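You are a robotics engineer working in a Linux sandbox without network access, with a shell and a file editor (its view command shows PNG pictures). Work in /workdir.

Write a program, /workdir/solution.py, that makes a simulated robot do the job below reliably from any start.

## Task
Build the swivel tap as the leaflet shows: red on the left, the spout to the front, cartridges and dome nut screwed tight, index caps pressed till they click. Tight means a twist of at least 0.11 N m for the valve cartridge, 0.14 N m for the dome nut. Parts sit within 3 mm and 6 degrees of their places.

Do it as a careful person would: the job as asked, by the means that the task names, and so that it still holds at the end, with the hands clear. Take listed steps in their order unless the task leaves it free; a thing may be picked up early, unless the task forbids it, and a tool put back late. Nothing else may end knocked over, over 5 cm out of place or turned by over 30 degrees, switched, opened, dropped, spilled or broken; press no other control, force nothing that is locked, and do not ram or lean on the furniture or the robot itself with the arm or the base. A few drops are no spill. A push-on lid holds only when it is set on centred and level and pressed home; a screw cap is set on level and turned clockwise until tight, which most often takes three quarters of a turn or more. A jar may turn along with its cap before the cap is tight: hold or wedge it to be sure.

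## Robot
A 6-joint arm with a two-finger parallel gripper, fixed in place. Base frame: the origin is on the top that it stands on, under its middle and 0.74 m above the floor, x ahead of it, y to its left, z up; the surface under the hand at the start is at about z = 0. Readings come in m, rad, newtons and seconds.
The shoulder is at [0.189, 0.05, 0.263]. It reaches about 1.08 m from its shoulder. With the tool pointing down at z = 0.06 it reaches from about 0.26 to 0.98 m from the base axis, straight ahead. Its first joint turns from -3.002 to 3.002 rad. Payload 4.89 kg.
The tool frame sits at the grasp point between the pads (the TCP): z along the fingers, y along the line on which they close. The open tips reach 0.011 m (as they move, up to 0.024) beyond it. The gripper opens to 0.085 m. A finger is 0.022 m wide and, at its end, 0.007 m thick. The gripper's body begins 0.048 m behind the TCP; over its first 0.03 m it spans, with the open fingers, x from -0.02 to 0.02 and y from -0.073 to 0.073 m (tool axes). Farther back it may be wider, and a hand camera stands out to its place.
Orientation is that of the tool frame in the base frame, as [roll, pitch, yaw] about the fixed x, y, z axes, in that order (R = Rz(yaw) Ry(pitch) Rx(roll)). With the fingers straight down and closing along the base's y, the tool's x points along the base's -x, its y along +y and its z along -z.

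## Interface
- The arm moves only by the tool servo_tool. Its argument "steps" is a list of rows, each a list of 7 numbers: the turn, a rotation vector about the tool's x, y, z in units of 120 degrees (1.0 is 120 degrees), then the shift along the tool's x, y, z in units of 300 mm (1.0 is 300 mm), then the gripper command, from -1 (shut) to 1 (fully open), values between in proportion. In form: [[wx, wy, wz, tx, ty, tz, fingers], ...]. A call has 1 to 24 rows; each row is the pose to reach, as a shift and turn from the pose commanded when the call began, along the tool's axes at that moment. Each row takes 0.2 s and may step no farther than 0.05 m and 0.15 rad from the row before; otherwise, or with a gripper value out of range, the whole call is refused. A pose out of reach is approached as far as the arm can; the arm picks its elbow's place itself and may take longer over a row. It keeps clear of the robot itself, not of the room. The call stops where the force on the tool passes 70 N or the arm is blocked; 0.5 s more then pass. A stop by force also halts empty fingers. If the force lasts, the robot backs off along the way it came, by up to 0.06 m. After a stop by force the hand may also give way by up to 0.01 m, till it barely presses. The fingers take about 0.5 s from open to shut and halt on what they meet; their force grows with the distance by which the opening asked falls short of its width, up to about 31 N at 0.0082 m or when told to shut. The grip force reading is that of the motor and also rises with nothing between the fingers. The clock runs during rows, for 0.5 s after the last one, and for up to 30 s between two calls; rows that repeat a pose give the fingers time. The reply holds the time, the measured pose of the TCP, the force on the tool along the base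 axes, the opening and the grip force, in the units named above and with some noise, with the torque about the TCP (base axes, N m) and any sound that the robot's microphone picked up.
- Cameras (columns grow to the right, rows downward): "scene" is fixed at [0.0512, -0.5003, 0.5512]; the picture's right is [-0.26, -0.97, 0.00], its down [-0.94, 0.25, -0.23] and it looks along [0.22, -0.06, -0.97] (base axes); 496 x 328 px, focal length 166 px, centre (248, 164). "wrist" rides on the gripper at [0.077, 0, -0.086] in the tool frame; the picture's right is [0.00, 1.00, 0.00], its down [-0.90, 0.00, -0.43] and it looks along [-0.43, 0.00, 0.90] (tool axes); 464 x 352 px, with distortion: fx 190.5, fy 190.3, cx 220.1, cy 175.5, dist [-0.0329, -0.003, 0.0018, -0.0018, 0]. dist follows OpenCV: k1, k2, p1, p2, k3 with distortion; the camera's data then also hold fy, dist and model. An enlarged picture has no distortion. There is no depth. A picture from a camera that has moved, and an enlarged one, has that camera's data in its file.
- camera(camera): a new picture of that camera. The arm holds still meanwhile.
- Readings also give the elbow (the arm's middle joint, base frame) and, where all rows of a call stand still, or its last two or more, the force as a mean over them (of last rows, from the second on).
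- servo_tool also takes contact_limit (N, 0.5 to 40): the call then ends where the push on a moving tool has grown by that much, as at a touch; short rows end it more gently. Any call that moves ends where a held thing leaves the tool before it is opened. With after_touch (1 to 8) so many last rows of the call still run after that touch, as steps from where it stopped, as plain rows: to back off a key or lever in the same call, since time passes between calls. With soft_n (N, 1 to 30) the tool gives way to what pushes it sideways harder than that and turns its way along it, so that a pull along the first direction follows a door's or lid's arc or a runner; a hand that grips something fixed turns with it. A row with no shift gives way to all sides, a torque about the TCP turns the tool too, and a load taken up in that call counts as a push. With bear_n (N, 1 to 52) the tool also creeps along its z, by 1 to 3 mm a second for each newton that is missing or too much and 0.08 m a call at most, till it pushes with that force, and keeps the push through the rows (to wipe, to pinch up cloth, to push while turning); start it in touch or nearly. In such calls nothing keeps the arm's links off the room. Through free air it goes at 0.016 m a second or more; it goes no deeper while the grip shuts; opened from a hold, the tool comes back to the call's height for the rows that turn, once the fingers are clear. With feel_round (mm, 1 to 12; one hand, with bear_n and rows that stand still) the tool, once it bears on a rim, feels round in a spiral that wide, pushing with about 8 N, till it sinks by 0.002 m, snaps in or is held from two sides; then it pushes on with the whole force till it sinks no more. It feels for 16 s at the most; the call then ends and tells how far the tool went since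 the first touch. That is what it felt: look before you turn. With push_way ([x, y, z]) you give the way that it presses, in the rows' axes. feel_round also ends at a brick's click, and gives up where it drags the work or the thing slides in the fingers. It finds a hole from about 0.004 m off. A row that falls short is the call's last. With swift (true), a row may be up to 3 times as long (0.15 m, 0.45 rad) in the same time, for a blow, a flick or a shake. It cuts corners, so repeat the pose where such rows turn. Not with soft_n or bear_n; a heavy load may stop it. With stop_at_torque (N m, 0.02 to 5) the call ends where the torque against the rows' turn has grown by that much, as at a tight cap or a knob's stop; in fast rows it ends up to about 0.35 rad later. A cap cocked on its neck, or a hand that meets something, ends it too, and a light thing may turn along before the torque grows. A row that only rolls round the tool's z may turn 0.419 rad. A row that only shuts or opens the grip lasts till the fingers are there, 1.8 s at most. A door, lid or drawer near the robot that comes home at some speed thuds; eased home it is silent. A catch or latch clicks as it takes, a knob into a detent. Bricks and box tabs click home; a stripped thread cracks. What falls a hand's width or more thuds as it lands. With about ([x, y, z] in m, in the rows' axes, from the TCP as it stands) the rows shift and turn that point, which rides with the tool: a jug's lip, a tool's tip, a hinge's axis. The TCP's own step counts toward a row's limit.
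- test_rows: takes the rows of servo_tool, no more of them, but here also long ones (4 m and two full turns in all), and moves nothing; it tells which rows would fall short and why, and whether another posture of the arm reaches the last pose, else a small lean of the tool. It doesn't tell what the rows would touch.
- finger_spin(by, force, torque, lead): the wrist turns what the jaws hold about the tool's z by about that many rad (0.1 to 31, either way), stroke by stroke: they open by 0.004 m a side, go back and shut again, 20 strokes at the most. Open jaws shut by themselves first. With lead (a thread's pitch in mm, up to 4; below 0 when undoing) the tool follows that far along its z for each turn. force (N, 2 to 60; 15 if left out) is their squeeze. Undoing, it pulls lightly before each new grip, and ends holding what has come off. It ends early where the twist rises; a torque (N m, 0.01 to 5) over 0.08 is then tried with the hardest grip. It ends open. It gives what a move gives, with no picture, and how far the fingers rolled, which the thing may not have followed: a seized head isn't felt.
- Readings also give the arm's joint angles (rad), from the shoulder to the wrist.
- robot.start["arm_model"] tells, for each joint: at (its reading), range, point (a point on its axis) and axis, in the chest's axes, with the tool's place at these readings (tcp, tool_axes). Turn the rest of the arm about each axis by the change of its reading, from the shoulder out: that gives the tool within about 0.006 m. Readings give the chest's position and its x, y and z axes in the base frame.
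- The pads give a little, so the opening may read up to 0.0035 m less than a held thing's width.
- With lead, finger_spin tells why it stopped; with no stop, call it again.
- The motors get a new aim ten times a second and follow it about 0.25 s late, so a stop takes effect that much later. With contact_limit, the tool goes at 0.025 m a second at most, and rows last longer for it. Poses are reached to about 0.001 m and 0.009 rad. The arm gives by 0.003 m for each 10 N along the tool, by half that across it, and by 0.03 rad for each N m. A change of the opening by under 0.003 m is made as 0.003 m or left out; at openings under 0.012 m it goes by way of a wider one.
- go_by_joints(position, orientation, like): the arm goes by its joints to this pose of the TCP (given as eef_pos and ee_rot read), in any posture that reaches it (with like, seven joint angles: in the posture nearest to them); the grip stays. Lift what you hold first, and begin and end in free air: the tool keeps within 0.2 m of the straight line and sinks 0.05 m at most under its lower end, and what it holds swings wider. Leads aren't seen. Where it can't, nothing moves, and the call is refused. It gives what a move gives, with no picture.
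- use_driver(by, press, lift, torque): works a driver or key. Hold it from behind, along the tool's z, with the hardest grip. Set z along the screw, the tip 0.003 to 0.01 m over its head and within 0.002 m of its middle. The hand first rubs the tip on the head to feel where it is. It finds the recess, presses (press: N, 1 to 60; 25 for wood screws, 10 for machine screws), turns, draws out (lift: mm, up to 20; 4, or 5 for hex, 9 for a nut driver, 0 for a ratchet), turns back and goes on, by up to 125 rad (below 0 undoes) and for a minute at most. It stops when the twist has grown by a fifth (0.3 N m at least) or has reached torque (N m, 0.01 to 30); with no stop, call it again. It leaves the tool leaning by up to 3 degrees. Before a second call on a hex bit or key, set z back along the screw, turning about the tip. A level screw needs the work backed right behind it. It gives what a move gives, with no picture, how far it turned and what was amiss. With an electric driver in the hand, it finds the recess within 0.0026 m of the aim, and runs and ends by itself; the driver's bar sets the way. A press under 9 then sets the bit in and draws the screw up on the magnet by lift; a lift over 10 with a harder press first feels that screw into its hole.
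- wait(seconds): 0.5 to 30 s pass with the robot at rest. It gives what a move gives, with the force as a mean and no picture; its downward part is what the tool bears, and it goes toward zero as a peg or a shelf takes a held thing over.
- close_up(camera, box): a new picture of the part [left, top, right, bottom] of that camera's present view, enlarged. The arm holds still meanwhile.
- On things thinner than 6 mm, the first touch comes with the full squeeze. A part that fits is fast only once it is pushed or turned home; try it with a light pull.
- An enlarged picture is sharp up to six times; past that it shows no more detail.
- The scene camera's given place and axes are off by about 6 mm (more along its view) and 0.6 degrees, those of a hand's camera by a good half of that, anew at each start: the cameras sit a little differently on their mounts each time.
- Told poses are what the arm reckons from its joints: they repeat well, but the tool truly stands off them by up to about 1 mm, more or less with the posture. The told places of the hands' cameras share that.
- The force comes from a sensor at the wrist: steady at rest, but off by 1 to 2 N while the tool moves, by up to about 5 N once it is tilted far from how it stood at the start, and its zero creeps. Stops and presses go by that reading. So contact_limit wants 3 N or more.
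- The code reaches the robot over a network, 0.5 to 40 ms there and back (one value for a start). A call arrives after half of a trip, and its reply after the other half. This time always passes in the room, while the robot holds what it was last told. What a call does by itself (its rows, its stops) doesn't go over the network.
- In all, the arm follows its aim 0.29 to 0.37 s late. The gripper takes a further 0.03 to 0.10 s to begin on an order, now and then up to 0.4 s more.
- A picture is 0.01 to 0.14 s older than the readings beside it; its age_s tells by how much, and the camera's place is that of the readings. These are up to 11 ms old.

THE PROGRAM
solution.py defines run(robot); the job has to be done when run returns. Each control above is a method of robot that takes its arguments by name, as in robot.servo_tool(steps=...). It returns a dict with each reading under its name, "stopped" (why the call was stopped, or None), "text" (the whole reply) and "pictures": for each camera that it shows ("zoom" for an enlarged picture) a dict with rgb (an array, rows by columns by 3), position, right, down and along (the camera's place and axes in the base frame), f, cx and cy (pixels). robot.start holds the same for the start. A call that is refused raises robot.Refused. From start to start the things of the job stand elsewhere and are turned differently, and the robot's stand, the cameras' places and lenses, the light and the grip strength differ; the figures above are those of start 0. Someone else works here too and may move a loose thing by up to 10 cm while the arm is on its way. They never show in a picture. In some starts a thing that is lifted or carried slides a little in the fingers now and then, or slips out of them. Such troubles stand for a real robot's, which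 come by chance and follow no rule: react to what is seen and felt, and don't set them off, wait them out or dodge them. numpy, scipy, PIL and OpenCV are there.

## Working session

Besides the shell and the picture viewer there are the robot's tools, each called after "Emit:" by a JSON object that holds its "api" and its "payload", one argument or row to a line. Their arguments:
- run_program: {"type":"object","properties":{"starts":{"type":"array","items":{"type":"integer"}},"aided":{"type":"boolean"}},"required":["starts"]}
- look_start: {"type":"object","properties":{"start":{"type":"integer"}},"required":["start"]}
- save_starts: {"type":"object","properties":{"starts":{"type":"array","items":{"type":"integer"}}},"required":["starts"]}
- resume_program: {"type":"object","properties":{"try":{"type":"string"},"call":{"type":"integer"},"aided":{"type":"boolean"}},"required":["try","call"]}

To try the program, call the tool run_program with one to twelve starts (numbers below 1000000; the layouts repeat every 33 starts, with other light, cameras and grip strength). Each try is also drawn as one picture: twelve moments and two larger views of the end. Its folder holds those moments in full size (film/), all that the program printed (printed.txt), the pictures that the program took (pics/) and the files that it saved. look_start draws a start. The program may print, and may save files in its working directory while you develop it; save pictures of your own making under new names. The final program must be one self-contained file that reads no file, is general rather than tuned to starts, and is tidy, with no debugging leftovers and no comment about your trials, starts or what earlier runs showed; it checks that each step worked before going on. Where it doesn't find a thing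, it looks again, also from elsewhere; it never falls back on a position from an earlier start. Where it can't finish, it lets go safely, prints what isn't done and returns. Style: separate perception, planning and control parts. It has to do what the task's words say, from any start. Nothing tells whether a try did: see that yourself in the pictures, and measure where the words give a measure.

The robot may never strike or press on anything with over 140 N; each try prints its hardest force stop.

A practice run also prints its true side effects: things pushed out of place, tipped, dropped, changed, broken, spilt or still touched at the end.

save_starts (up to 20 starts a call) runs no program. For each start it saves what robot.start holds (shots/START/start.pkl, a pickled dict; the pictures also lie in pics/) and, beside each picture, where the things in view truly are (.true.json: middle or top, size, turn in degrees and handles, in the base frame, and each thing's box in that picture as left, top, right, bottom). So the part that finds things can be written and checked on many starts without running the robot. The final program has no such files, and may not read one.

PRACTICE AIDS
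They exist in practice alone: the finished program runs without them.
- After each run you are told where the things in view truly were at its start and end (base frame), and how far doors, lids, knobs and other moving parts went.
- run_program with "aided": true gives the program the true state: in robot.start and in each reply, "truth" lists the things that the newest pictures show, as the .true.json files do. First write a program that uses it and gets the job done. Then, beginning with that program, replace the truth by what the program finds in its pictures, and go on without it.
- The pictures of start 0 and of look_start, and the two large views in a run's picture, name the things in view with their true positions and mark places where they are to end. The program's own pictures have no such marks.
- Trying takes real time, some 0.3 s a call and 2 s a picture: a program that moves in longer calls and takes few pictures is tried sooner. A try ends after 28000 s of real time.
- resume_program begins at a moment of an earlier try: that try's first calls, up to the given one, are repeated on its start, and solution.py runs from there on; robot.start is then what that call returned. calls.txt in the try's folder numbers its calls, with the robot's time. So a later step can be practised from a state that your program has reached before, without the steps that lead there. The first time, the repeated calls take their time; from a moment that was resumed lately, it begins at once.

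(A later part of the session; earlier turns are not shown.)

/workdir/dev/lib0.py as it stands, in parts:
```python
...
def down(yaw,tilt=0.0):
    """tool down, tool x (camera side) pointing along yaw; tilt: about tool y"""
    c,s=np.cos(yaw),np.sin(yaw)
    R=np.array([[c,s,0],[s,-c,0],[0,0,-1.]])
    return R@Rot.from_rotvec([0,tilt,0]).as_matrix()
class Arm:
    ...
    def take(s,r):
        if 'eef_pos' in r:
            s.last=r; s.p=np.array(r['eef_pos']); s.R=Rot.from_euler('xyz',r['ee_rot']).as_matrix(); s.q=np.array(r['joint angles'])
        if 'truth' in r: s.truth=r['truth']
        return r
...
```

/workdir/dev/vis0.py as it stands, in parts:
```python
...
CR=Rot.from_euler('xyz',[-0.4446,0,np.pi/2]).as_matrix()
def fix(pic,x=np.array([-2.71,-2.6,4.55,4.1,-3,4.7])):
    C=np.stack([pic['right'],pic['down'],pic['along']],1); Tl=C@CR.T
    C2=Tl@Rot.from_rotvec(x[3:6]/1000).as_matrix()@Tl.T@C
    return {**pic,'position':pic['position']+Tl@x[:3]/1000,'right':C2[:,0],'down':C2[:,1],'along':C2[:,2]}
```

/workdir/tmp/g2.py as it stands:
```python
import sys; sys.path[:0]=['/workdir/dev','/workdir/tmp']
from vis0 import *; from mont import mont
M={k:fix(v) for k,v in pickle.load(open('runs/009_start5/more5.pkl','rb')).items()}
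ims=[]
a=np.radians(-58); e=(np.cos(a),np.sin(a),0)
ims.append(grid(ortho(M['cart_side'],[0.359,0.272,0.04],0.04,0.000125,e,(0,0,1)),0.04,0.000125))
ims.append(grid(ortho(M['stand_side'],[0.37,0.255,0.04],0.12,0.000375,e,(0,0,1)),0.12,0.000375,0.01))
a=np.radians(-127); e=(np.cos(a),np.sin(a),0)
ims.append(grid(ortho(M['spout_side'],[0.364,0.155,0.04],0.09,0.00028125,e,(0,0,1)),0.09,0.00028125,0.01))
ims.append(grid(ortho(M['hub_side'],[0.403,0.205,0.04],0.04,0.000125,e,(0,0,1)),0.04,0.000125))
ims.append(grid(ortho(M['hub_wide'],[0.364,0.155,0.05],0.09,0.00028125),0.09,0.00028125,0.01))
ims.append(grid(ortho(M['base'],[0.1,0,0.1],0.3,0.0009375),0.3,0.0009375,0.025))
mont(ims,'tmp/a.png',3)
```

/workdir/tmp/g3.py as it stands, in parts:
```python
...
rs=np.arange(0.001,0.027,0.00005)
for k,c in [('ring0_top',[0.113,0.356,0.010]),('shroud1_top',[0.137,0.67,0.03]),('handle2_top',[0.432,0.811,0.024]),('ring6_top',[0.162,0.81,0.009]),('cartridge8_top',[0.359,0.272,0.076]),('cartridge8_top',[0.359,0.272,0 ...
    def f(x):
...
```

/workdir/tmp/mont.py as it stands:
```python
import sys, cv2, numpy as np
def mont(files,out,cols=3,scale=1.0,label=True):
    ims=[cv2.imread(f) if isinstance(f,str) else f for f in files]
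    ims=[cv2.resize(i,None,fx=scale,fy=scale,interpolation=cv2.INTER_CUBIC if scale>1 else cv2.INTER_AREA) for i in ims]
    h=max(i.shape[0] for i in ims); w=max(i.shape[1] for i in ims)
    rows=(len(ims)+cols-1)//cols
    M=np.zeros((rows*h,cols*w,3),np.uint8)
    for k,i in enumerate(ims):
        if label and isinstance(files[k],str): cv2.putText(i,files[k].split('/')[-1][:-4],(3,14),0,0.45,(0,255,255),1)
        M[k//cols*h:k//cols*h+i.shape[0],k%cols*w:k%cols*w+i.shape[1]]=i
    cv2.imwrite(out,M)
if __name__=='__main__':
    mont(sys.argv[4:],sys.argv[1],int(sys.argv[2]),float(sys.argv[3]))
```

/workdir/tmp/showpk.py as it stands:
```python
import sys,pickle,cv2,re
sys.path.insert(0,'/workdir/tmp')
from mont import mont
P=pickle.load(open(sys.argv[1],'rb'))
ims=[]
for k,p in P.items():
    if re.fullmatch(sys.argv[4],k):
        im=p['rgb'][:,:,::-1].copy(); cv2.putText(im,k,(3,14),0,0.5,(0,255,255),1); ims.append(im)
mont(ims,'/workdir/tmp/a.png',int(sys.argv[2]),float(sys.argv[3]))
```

View /workdir/tmp/a.png

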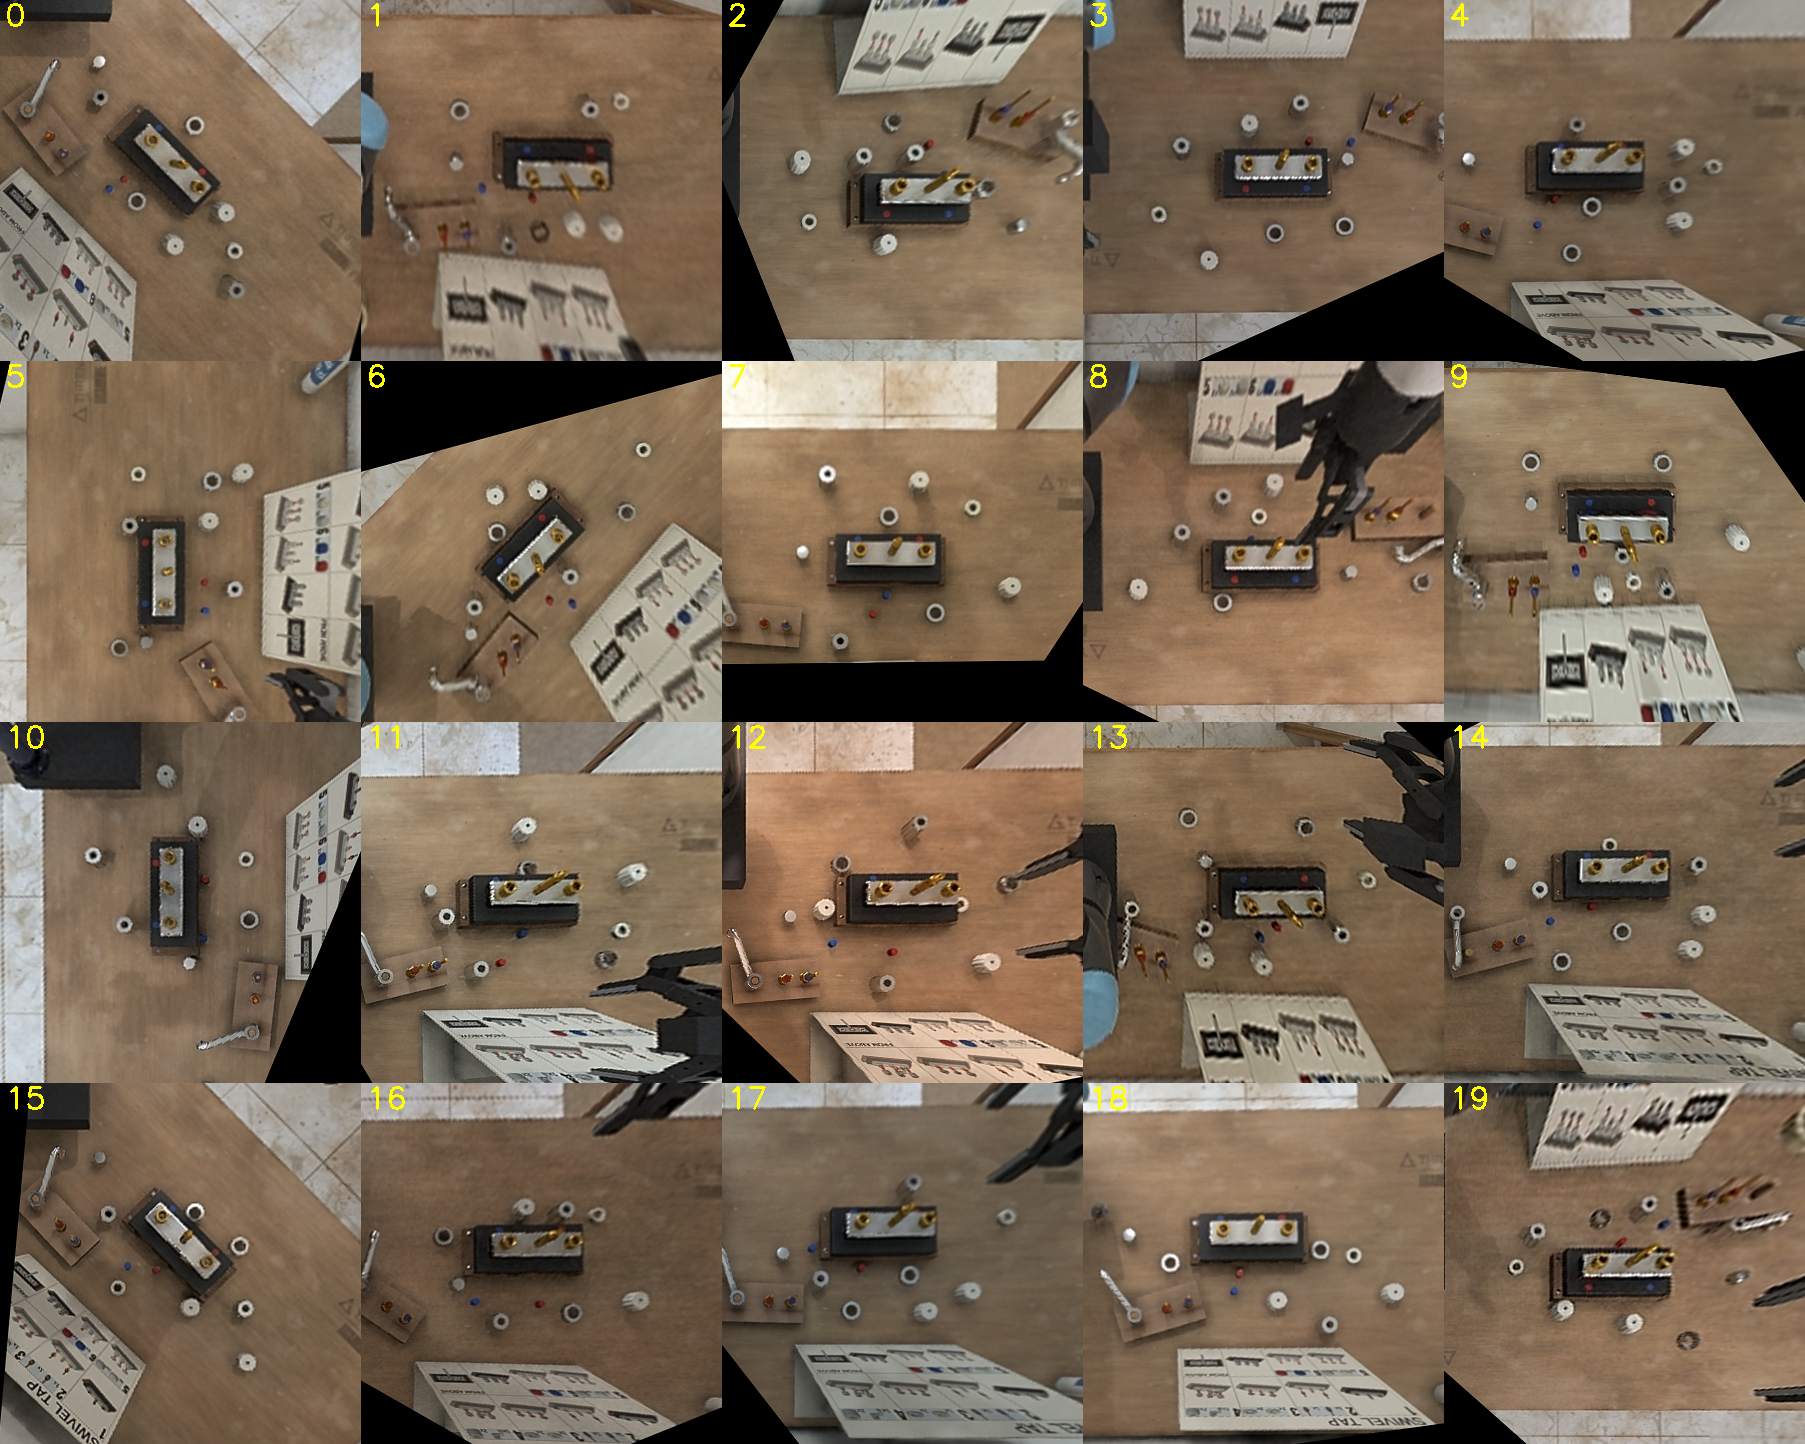

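```bash
cd /workdir; cat dev/lib0.py > dev/exp1.py; cat >> dev/exp1.py <<'EOF'
def reach(w): 
    return 0.0108+ (np.sqrt(0.0572**2-(0.0376-(0.085-w)/2)**2)-0.0431)*0.96
class A2(Arm):
    def __init__(s,robot):
        super().__init__(robot); s.cp=s.p.copy(); s.cR=s.R.copy(); s.grip=robot.start['opening']/0.085*2-1 if robot.start['grip_force']<5 else -1; s.grip=min(1,s.grip)
    def go(s,p,R=None,step=0.04,hold=1,sync=0.5,**kw):
        if R is None: R=s.cR
        p=np.array(p,float)
        while True:
            d=s.cR.T@(p-s.cp); w=Rot.from_matrix(s.cR.T@R).as_rotvec()
            n=int(max(1,np.ceil(np.linalg.norm(d)/step),np.ceil(np.linalg.norm(w)/0.14)))
            ks=(list(range(1,n+1))+[n]*hold)[:24]
            r=s.take(s.r.servo_tool(steps=[list(w*k/n/np.radians(120))+list(d*k/n/0.3)+[s.grip] for k in ks],**kw))
            if r['stopped'] or 'bear_n' in kw:
                print('   stop:',(r['stopped'] or '')[:150])
                if 'contact_limit' in kw:
                    u=(p-s.cp)/np.linalg.norm(p-s.cp); s.cp=s.cp+u*(u@(s.p-s.cp))
                else: s.cp=s.p.copy(); s.cR=s.R.copy()
                return r
            f=ks[-1]/n
            s.cp=s.cp+s.cR@d*f; s.cR=s.cR@Rot.from_rotvec(w*f).as_matrix()
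            if f==1: break
        if sync and 'contact_limit' not in kw:
            s.cp+=sync*(s.p-s.cp); s.cR=s.cR@Rot.from_rotvec(sync*Rot.from_matrix(s.cR.T@s.R).as_rotvec()).as_matrix()
        return r
    def jaws(s,w):
        s.grip=min(1,w/0.085*2-1); return s.take(s.r.servo_tool(steps=[[0,0,0,0,0,0,s.grip]]))
    def fine(s,p):
        for k in range(4):
            e=np.array(p)-s.p
            if np.hypot(*e[:2])<0.00035: break
            s.go(s.cp+e*0.8,hold=1,sync=0)
    def say(s,tag):
        r=s.last
        extra=[l for l in r['text'].split('\n') if not l.startswith(('t:','eef_pos','ee_rot','force:','ft_t','opening','grip_force','joint','elbow','chest'))]
        print(f"{tag}: t={r['t']} p={np.round(s.p*1000,1)} F={r['force']} T={r['ft_torque']} w={r['opening']} g={r['grip_force']}",*extra)
    def inhand(s):
        return s.take(s.r.close_up(camera='wrist',box=[135,150,305,280]))['pictures']['zoom']
C=np.array([0.218,0.55005]); ST={'red':C+[0.00005,0.076],'blue':C-[0.00005,0.076],'mid':C}
EOF
cat dev/exp1.py > solution.py; cat >> solution.py <<'EOF'
def run(robot):
    a=A2(robot); pics={}
    R=down(np.pi)
    a.go([0.218,0.55,0.2],R); a.jaws(0.004)
    for n,xy,z in [('table',[0.10,0.52],0.0),('deck',[0.174,0.55],0.032),('bar',[0.218,0.51],0.054),('socket',ST['blue']+[0.012,0],0.07),('stud',C,0.112)]:
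        a.go([*xy,0.16]); a.go([*xy,z+0.024+0.012]); a.go([*xy,z+0.024-0.01],step=0.001,contact_limit=3); print(n,round(a.p[2]-0.0243,4),a.last['force']); a.go([*xy,0.16])
    # red cartridge
    c=np.array([0.3588,0.2718]); R=down(np.radians(32+180))
    a.jaws(0.034); a.go([*c,0.16],R); a.go([*c,0.1]); a.fine([*c,0.1]); z=0.019+reach(0.022)+0.001
    a.go([*c,z],step=0.005,contact_limit=6); a.say('down'); a.jaws(0); a.say('shut')
    pics['cart_0']=a.inhand()
    a.go([*c,z+0.03],step=0.005,contact_limit=20); a.say('lift'); pics['cart_1']=a.inhand()
    a.go([*c,0.16]); R=down(np.pi); t=ST['red']; a.go([*t,0.16],R)
    zb=z-0.006
    a.go([*t,0.07+zb+0.006]); a.fine([*t,0.07+zb+0.006]); a.say('hover'); pics['cart_2']=a.inhand()
    a.go([a.cp[0],a.cp[1],0.07+zb-0.015],step=0.001,contact_limit=5); a.say('touch'); print('bottom at',a.p[2]-zb); pics['cart_3']=a.inhand()
    pickle.dump(pics,open('p.pkl','wb'))
    r=a.take(robot.finger_spin(by=3.0,force=20,torque=0.2,lead=1.5)); a.say('spin')
    for k in range(3):
        r=a.take(robot.finger_spin(by=6.0,force=20,torque=0.2,lead=1.5)); a.say('spin')
        pics[f'cart_s{k}']=a.inhand()
        if r['stopped']: break
    pickle.dump(pics,open('p.pkl','wb'))
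EOF
```

```text
(no output)
```

Emit:
{"api": "run_program", "payload": {
  "starts": [5],
  "aided": true
}}

```text
start 5: the program ran to its end; ended at 161 s after 51 calls; force stops 0; side effects: none; picture: runs/010_start5/film.png
truly, at the start (base frame, m): base ring middle [0.113, 0.356, 0.005], turned 105.0 degrees; valve shroud middle [0.137, 0.67, 0.015], turned 118.0 degrees; fluted handle middle [0.432, 0.811, 0.012], turned -98.0 degrees; base ring middle [0.355, 0.792, 0.005], turned -119.0 degrees; valve shroud middle [0.404, 0.509, 0.015], turned 26.0 degrees; fluted handle middle [0.343, 0.684, 0.012], turned 37.0 degrees; bearing ring middle [0.162, 0.81, 0.005], turned 152.0 degrees; swivel spout middle [0.364, 0.155, 0.048], turned -37.0 degrees; valve cartridge middle [0.359, 0.272, 0.041], turned -58.0 degrees; index cap middle [0.338, 0.527, 0.006], turned -71.0 degrees; valve cartridge middle [0.33, 0.318, 0.041], turned -58.0 degrees; index cap middle [0.338, 0.453, 0.006], turned -82.0 degrees; dome nut middle [0.181, 0.373, 0.01], turned -126.0 degrees; peg stand middle [0.37, 0.255, 0.027], turned -58.0 degrees; leaflet middle [0.588, 0.545, 0.133], turned -91.0 degrees
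truly, at the end (base frame, m): base ring middle [0.113, 0.356, 0.005], turned 105.0 degrees; valve shroud middle [0.137, 0.67, 0.015], turned 118.0 degrees; fluted handle middle [0.432, 0.811, 0.012], turned -98.0 degrees; base ring middle [0.355, 0.792, 0.005], turned -119.0 degrees; valve shroud middle [0.404, 0.509, 0.015], turned 26.0 degrees; fluted handle middle [0.343, 0.684, 0.012], turned 37.0 degrees; bearing ring middle [0.162, 0.81, 0.005], turned 152.0 degrees; swivel spout middle [0.364, 0.155, 0.048], turned -37.0 degrees; valve cartridge middle [0.218, 0.626, 0.097], turned -90.0 degrees; valve cartridge middle [0.33, 0.318, 0.041], turned -58.0 degrees; index cap middle [0.338, 0.453, 0.006], turned -82.0 degrees; dome nut middle [0.181, 0.373, 0.01], turned -126.0 degrees; leaflet middle [0.588, 0.545, 0.133], turned -91.0 degrees; peg stand middle [0.37, 0.255, 0.027], turned -58.0 degrees
   stop: stopped in row 14: the force on the tool changed by as much as was asked; the commanded pose now lies on the row's line, as far along as the tool got
table -0.0003 [0.7, 0.4, 0.2]
   stop: stopped in row 12: the force on the tool changed by as much as was asked; the commanded pose now lies on the row's line, as far along as the tool got
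deck 0.0358 [0.5, 0.3, 0.8]
   stop: stopped in row 11: the force on the tool changed by as much as was asked; the commanded pose now lies on the row's line, as far along as the tool got
bar 0.0577 [0.0, 0.3, 0.4]
   stop: stopped in row 10: the force on the tool changed by as much as was asked; the commanded pose now lies on the row's line, as far along as the tool got
socket 0.0738 [0.3, 0.4, 0.8]
   stop: stopped in row 11: the force on the tool changed by as much as was asked; the commanded pose now lies on the row's line, as far along as the tool got
stud 0.1157 [0.3, 0.1, 0.8]
down: t=50.7 p=[359.2 272.1  44. ] F=[0.4, 0.2, 0.3] T=[-0.02, 0.07, 0.01] w=0.0336 g=0.1
shut: t=51.8 p=[359.  272.   44.6] F=[-0.2, 0.3, 2.3] T=[-0.07, 0.06, -0.02] w=0.022 g=37.9 mean force: [-0.22, 0.16, 2.18]
lift: t=54.1 p=[358.8 271.8  74.3] F=[0.5, 0.3, -1.2] T=[-0.04, 0.08, -0.02] w=0.022 g=37.9
hover: t=64.1 p=[217.9 626.4 113.8] F=[0.3, 0.5, -0.4] T=[-0.08, 0.06, -0.01] w=0.022 g=37.8
   stop: stopped in row 12: the force on the tool changed by as much as was asked; the commanded pose now lies on the row's line, as far along as the tool got
touch: t=67.0 p=[218.4 625.8 106.6] F=[1.0, -0.2, 0.1] T=[-0.05, 0.13, 0.0] w=0.022 g=37.9 stopped in row 12: the force on the tool changed by as much as was asked; the commanded pose now lies on the row's line, as far along as the tool got
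bottom at 0.06857714462738251
spin: t=83.4 p=[217.9 625.9 105.6] F=[0.5, 0.4, -0.1] T=[-0.05, 0.09, -0.01] w=0.0329 g=0.1 mean force: [0.48, 0.18, 0.02] fingers rolled: 3.002 strokes: 3
spin: t=110.2 p=[217.3 626.5 104. ] F=[0.7, 0.5, 0.3] T=[-0.07, 0.1, -0.02] w=0.0329 g=0.1 mean force: [0.62, 0.53, 0.26] fingers rolled: 6.004 strokes: 3
spin: t=137.0 p=[218.  626.1 102.1] F=[0.6, 0.2, -0.1] T=[-0.03, 0.12, 0.0] w=0.0329 g=0.0 mean force: [0.31, 0.01, -0.07] fingers rolled: 6.004 strokes: 3
spin: t=161.2 p=[218.1 625.7 101.7] F=[0.4, 0.2, -0.6] T=[-0.02, 0.08, -0.02] w=0.0333 g=0.0 mean force: [0.55, 0.07, -0.42] fingers rolled: 3.473 strokes: 3 stopped: the twist at the wrist rose to the torque asked for
```

```bash
cd /workdir; sed -i 's/np.array(\[-2.71,-2.6,4.55,4.1,-3,4.7\])/np.array([-2.71,-2.6,0.55,4.1,-3,4.7])/' dev/vis0.py; sed -i 's/\[0.218,0.474,0.07\]/[0.218,0.474,0.074]/; s/\[0.218,0.55,0.112\]/[0.218,0.55,0.116]/; s/0.359,0.272,0.042/0.359,0.272,0.044/; s/0.402,0.204,0.053/0.402,0.204,0.055/' tmp/g3.py; python3 tmp/g3.py | sed 's/np.float64//g'; python3 tmp/g2.py; cp tmp/a.png tmp/b.png;  python3 tmp/showpk.py runs/010_start5/p.pkl 4 1 '.*'
```

```text
ring0_top [112.67 356.17  10.  ] [((14.9), 13.4), ((15.65), 12.4), ((22.5), 10.4), ((23.55), 5.1)]
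shroud1_top [136.39 670.74  30.  ] [((9.6), 28.4), ((18.95), 15.5), ((20.3), 5.0), ((25.55), 1.5)]
handle2_top [431.41 810.59  24.  ] [((3.8), 21.9), ((5.05), 4.7), ((20.6), 3.3), ((22.45), 3.7)]
ring6_top [161.82 810.24   9.  ] [((10.4), 18.2), ((11.5), 5.2), ((18.15), 4.1), ((18.9), 22.0)]
cartridge8_top [358.88 272.26  76.  ] [((3.0), 2.9), ((4.0), 11.4), ((7.0), 2.5), ((9.65), 2.2), ((23.25), 1.6), ((26.25), 0.8)]
cartridge8_top [358.4  272.69  44.  ] [((3.55), 2.8), ((4.75), 10.6), ((8.35), 2.2), ((11.5), 1.9)]
cap9_top [337.04 527.5   13.  ] [((7.95), 6.4), ((9.3), 4.2)]
nut12_top [181.04 373.58  20.5 ] [((14.0), 12.9), ((16.25), 4.2)]
hub_top [401.59 204.64  55.  ] [((8.1), 16.0), ((8.95), 2.5), ((9.9), 17.3), ((10.7), 6.3), ((16.7), 1.0), ((17.5), 9.8), ((25.4), 0.9)]
body0_0 [217.64 474.63  74.  ] [((9.2), 3.8), ((9.7), 6.7), ((10.55), 5.1), ((14.3), 3.5), ((14.8), 8.5), ((25.75), 1.9)]
body0_1 [217.79 550.49 116.  ] [((4.95), 12.0), ((5.85), 9.7), ((7.3), 1.4), ((7.8), 1.5), ((8.9), 5.4), ((22.05), 1.7), ((24.85), 1.0)]
```

View /workdir/tmp/a.png

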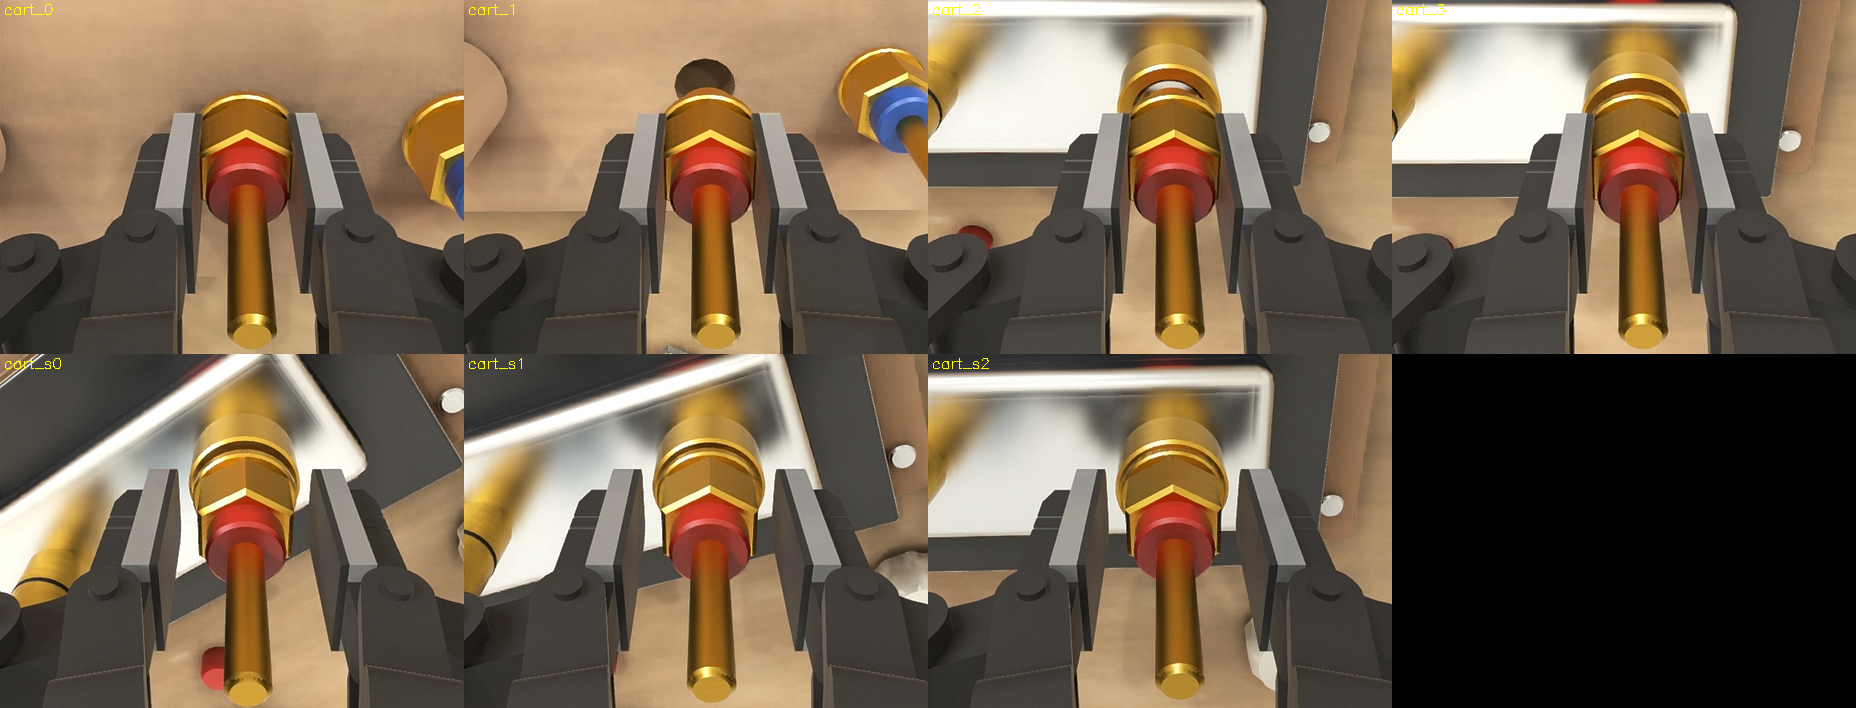

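View /workdir/tmp/b.png

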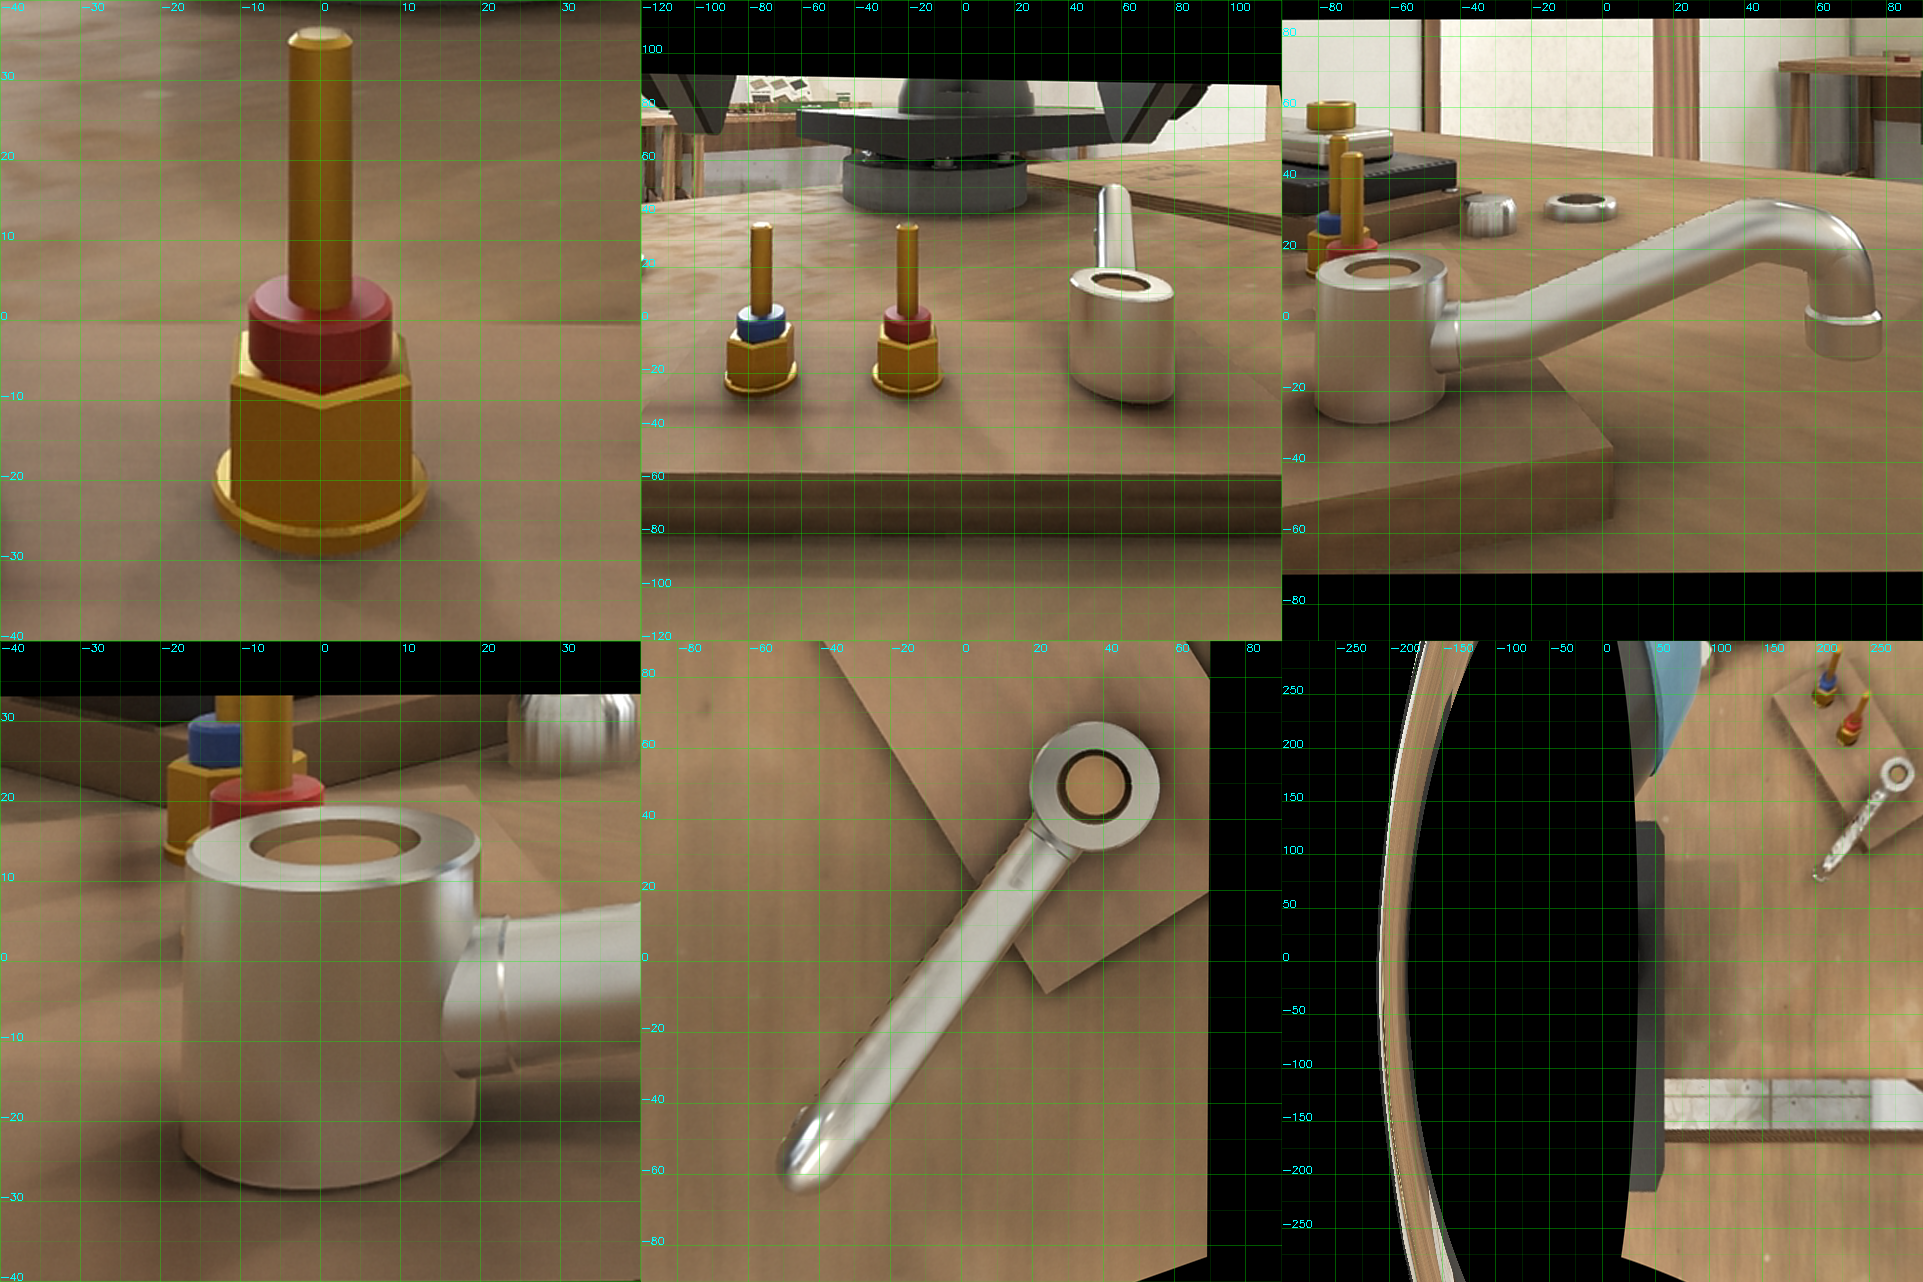

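```bash
cd /workdir; cat >> dev/exp1.py <<'EOF'
def pickplace(a,pics,name,c,width,ztip,yaw,st,zbottom0,zentry,zseat,pyaw=np.pi,limit=6,carry=0.175,extra=0.012,release=True):
    c=np.array(c)+[0.0002,-0.00045]; t=ST[st]
    a.go([a.cp[0],a.cp[1],0.19]); a.jaws(width+extra); a.go([*c,0.19],down(yaw)); z=ztip+reach(width)
    a.go([*c,z+0.04]); a.fine([*c,z+0.04]); pics[name+'_pre']=a.inhand()
    a.go([a.cp[0],a.cp[1],z],step=0.005,contact_limit=6); a.jaws(0); a.say(name+' shut'); zb=a.p[2]-zbottom0
    a.go([*c,z+0.045],step=0.005,contact_limit=20); a.say(' lift'); pics[name+'_lift']=a.inhand()
    a.go([*c,carry]); a.go([*t,carry],down(pyaw))
    a.go([*t,zentry+zb+0.005]); a.fine([*t,zentry+zb+0.005]); a.say(' hover'); pics[name+'_hover']=a.inhand()
    a.go([a.cp[0],a.cp[1],zseat+zb-0.004],step=0.002,contact_limit=limit); a.say(' touch'); print('   bottom at',round(a.p[2]-zb,4),'seat',zseat); pics[name+'_touch']=a.inhand()
    if release:
        a.jaws(width+0.01); a.say(' open'); a.go([a.cp[0],a.cp[1],0.17]); pics[name+'_done']=a.inhand()
    pickle.dump(pics,open('p.pkl','wb'))
    return zb
EOF
cat dev/exp1.py > solution.py; cat >> solution.py <<'EOF'
def run(robot):
    a=A2(robot); pics={}
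    pickplace(a,pics,'blue',[0.3297,0.3182],0.022,0.0215,np.radians(212),'blue',0.006,0.074,0.062,release=False)
    a.take(robot.finger_spin(by=28.0,force=20,torque=0.2,lead=2.0)); a.say('spin')
    a.cp=a.p.copy(); a.cR=a.R.copy(); a.grip=0.034/0.085*2-1
    pickplace(a,pics,'ringR',[0.11267,0.35617],0.047,0.0015,np.pi,'red',0.0,0.132,0.058)
    pickplace(a,pics,'ringB',[0.355,0.792],0.047,0.0015,np.pi,'blue',0.0,0.132,0.058)
    pickplace(a,pics,'bear',[0.16182,0.81024],0.038,0.0015,np.pi,'mid',0.0,0.116,0.058)
    pickplace(a,pics,'shroudR',[0.13639,0.67074],0.041,0.012,np.pi,'red',0.0,0.132,0.068)
    pickplace(a,pics,'shroudB',[0.404,0.509],0.041,0.012,np.pi,'blue',0.0,0.132,0.068)
EOF
```

```text
(no output)
```

Emit:
{"api": "resume_program", "payload": {
  "try": "010_start5",
  "call": 50,
  "aided": true
}}

```text
start 5: the program ran to its end; ended at 412 s after 134 calls; force stops 0; side effects: none; picture: runs/011_start5/film.png
truly, at the start (base frame, m): base ring middle [0.113, 0.356, 0.005], turned 105.0 degrees; valve shroud middle [0.137, 0.67, 0.015], turned 118.0 degrees; fluted handle middle [0.432, 0.811, 0.012], turned -98.0 degrees; base ring middle [0.355, 0.792, 0.005], turned -119.0 degrees; valve shroud middle [0.404, 0.509, 0.015], turned 26.0 degrees; fluted handle middle [0.343, 0.684, 0.012], turned 37.0 degrees; bearing ring middle [0.162, 0.81, 0.005], turned 152.0 degrees; swivel spout middle [0.364, 0.155, 0.048], turned -37.0 degrees; valve cartridge middle [0.359, 0.272, 0.041], turned -58.0 degrees; index cap middle [0.338, 0.527, 0.006], turned -71.0 degrees; valve cartridge middle [0.33, 0.318, 0.041], turned -58.0 degrees; index cap middle [0.338, 0.453, 0.006], turned -82.0 degrees; dome nut middle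 [0.181, 0.373, 0.01], turned -126.0 degrees; peg stand middle [0.37, 0.255, 0.027], turned -58.0 degrees; leaflet middle [0.588, 0.545, 0.133], turned -91.0 degrees
truly, at the end (base frame, m): base ring middle [0.218, 0.626, 0.063], turned 105.0 degrees; valve shroud middle [0.219, 0.626, 0.083], turned 118.0 degrees; fluted handle middle [0.432, 0.811, 0.012], turned -98.0 degrees; base ring middle [0.218, 0.475, 0.063], turned -119.0 degrees; valve shroud middle [0.219, 0.474, 0.083], turned 25.0 degrees; fluted handle middle [0.343, 0.684, 0.012], turned 37.0 degrees; bearing ring middle [0.218, 0.55, 0.063], turned 165.0 degrees; swivel spout middle [0.364, 0.155, 0.048], turned -37.0 degrees; valve cartridge middle [0.218, 0.626, 0.097], turned -90.0 degrees; index cap middle [0.338, 0.527, 0.006], turned -71.0 degrees; valve cartridge middle [0.218, 0.474, 0.098], turned -10.0 degrees; index cap middle [0.338, 0.453, 0.006], turned -82.0 degrees; dome nut middle [0.181, 0.373, 0.01], turned -126.0 degrees; peg stand middle [0.37, 0.255, 0.027], turned -58.0 degrees; leaflet middle [0.588, 0.545, 0.133], turned -91.0 degrees
62, 0.51]
 lift: t=327.8 p=[161.9 809.6  69.1] F=[0.9, 0.6, -0.9] T=[-0.09, 0.13, -0.02] w=0.038 g=37.9
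 hover: t=337.0 p=[218.4 550.4 145.1] F=[1.3, 0.5, -0.2] T=[-0.08, 0.19, 0.0] w=0.038 g=38.4
   stop: stopped in row 13: the force on the tool changed by as much as was asked; the commanded pose now lies on the row's line, as far along as the tool got
 touch: t=340.1 p=[218.1 550.4 125.2] F=[0.1, 0.4, 0.1] T=[-0.12, 0.07, 0.0] w=0.038 g=38.1 stopped in row 13: the force on the tool changed by as much as was asked; the commanded pose now lies on the row's line, as far along as the tool got
   bottom at 0.1004 seat 0.058
 open: t=341.2 p=[218.1 550.4 125.3] F=[0.5, 0.6, 0.0] T=[-0.08, 0.09, 0.0] w=0.0477 g=0.0 mean force: [0.39, 0.69, 0.12]
shroudR shut: t=356.7 p=[136.5 669.9  34.6] F=[0.9, 0.3, 0.0] T=[-0.03, 0.13, -0.01] w=0.042 g=37.5 mean force: [0.82, 0.31, 0.27]
 lift: t=359.6 p=[136.4 670.3  79.5] F=[0.8, 0.5, -1.2] T=[-0.08, 0.13, -0.04] w=0.042 g=38.2
 hover: t=363.6 p=[217.9 625.8 171.9] F=[0.5, 1.0, 0.0] T=[-0.13, 0.1, 0.0] w=0.042 g=37.4
   stop: stopped in row 14: the force on the tool changed by as much as was asked; the commanded pose now lies on the row's line, as far along as the tool got
 touch: t=372.5 p=[218.2 626.1 102.6] F=[0.4, 0.7, 0.2] T=[-0.05, 0.07, -0.01] w=0.042 g=37.7 stopped in row 14: the force on the tool changed by as much as was asked; the commanded pose now lies on the row's line, as far along as the tool got
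   bottom at 0.068 seat 0.068
 open: t=373.6 p=[218.2 626.1 102.5] F=[0.1, 0.4, -0.3] T=[-0.05, 0.02, 0.0] w=0.0507 g=0.0 mean force: [0.1, 0.57, -0.2]
shroudB shut: t=389.3 p=[403.9 508.4  34.1] F=[0.4, 0.1, 0.3] T=[-0.02, 0.06, 0.02] w=0.042 g=38.1 mean force: [0.42, 0.17, 0.28]
 lift: t=392.2 p=[403.7 508.3  79.3] F=[0.3, 0.4, -1.2] T=[-0.07, 0.04, -0.02] w=0.0416 g=37.5
 hover: t=401.0 p=[218.2 474.1 171.1] F=[0.4, 0.7, -0.1] T=[-0.07, 0.07, -0.01] w=0.0416 g=37.9
   stop: stopped in row 14: the force on the tool changed by as much as was asked; the commanded pose now lies on the row's line, as far along as the tool got
 touch: t=409.8 p=[218.2 474.  102.1] F=[0.5, 0.6, 1.1] T=[-0.08, 0.07, -0.01] w=0.0416 g=37.7 stopped in row 14: the force on the tool changed by as much as was asked; the commanded pose now lies on the row's line, as far along as the tool got
   bottom at 0.068 seat 0.068
 open: t=410.9 p=[218.1 474.  102. ] F=[0.6, 0.6, 0.5] T=[-0.07, 0.1, -0.01] w=0.0517 g=0.0 mean force: [0.46, 0.63, 0.74]
```

```bash
cd /workdir; grep -v '^   stop' runs/011_start5/printed.txt | sed 's/stopped in row.*//' | head -30; python3 tmp/showpk.py runs/011_start5/p.pkl 5 0.82 '(ring|bear|shroud).*'
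```

```text
blue shut: t=175.7 p=[330.3 317.8  45. ] F=[1.0, 0.3, 0.2] T=[-0.07, 0.18, 0.01] w=0.022 g=37.6 mean force: [0.86, 0.13, 0.33]
 lift: t=178.6 p=[329.9 317.6  90.2] F=[0.9, 0.1, -0.9] T=[-0.01, 0.14, -0.04] w=0.022 g=37.6
 hover: t=184.3 p=[217.9 474.3 118.2] F=[0.8, 0.2, -0.1] T=[-0.03, 0.12, 0.0] w=0.022 g=37.9
 touch: t=186.5 p=[218.2 474.1 107. ] F=[1.2, -0.2, 0.5] T=[0.04, 0.18, 0.01] w=0.022 g=38.2 
   bottom at 0.068 seat 0.062
spin: t=248.2 p=[217.8 474.  101.8] F=[0.9, 0.6, 0.2] T=[-0.07, 0.14, -0.01] w=0.0329 g=0.0 mean force: [0.53, 0.59, 0.16] fingers rolled: 17.453 strokes: 7
ringR shut: t=261.3 p=[113. 356.  23.] F=[0.4, 0.8, 0.2] T=[-0.12, 0.07, 0.0] w=0.046 g=37.6 mean force: [0.4, 0.82, 0.36]
 lift: t=264.2 p=[112.7 355.4  67.9] F=[0.3, 0.5, -0.5] T=[-0.07, 0.06, -0.04] w=0.046 g=37.2
 hover: t=271.4 p=[217.9 626.3 159.7] F=[0.1, 0.5, -0.4] T=[-0.07, 0.04, -0.02] w=0.046 g=37.8
 touch: t=281.0 p=[217.5 626.2  83.8] F=[0.0, -0.8, 1.6] T=[0.01, 0.05, 0.01] w=0.046 g=37.2 
   bottom at 0.0608 seat 0.058
 open: t=282.1 p=[217.5 626.2  83.8] F=[0.5, 0.0, 0.6] T=[-0.01, 0.08, 0.02] w=0.0572 g=0.0 mean force: [0.29, -0.01, 0.74]
ringB shut: t=293.6 p=[355.6 791.4  22.6] F=[0.8, 0.4, -0.1] T=[-0.06, 0.12, 0.01] w=0.0477 g=38.0 mean force: [0.43, 0.31, -0.04]
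 lift: t=296.5 p=[355.5 791.4  68. ] F=[0.4, 0.5, -0.7] T=[-0.06, 0.07, -0.02] w=0.0477 g=38.0
 hover: t=301.8 p=[218.  473.9 159.2] F=[0.2, 0.3, -0.1] T=[-0.05, 0.04, 0.01] w=0.0477 g=37.8
 touch: t=311.2 p=[217.7 474.3  84.4] F=[0.3, 0.1, 1.0] T=[-0.05, 0.08, 0.01] w=0.0477 g=37.4 
   bottom at 0.0618 seat 0.058
 open: t=312.4 p=[217.7 474.3  84.4] F=[0.2, 0.3, 0.1] T=[-0.05, 0.04, 0.01] w=0.0576 g=0.1 mean force: [0.37, 0.33, 0.35]
bear shut: t=324.9 p=[161.7 809.9  24.8] F=[0.5, 0.6, 0.3] T=[-0.09, 0.08, -0.01] w=0.038 g=37.8 mean force: [0.56, 0.62, 0.51]
 lift: t=327.8 p=[161.9 809.6  69.1] F=[0.9, 0.6, -0.9] T=[-0.09, 0.13, -0.02] w=0.038 g=37.9
 hover: t=337.0 p=[218.4 550.4 145.1] F=[1.3, 0.5, -0.2] T=[-0.08, 0.19, 0.0] w=0.038 g=38.4
 touch: t=340.1 p=[218.1 550.4 125.2] F=[0.1, 0.4, 0.1] T=[-0.12, 0.07, 0.0] w=0.038 g=38.1 
   bottom at 0.1004 seat 0.058
 open: t=341.2 p=[218.1 550.4 125.3] F=[0.5, 0.6, 0.0] T=[-0.08, 0.09, 0.0] w=0.0477 g=0.0 mean force: [0.39, 0.69, 0.12]
shroudR shut: t=356.7 p=[136.5 669.9  34.6] F=[0.9, 0.3, 0.0] T=[-0.03, 0.13, -0.01] w=0.042 g=37.5 mean force: [0.82, 0.31, 0.27]
 lift: t=359.6 p=[136.4 670.3  79.5] F=[0.8, 0.5, -1.2] T=[-0.08, 0.13, -0.04] w=0.042 g=38.2
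 hover: t=363.6 p=[217.9 625.8 171.9] F=[0.5, 1.0, 0.0] T=[-0.13, 0.1, 0.0] w=0.042 g=37.4
 touch: t=372.5 p=[218.2 626.1 102.6] F=[0.4, 0.7, 0.2] T=[-0.05, 0.07, -0.01] w=0.042 g=37.7 
   bottom at 0.068 seat 0.068
 open: t=373.6 p=[218.2 626.1 102.5] F=[0.1, 0.4, -0.3] T=[-0.05, 0.02, 0.0] w=0.0507 g=0.0 mean force: [0.1, 0.57, -0.2]
```

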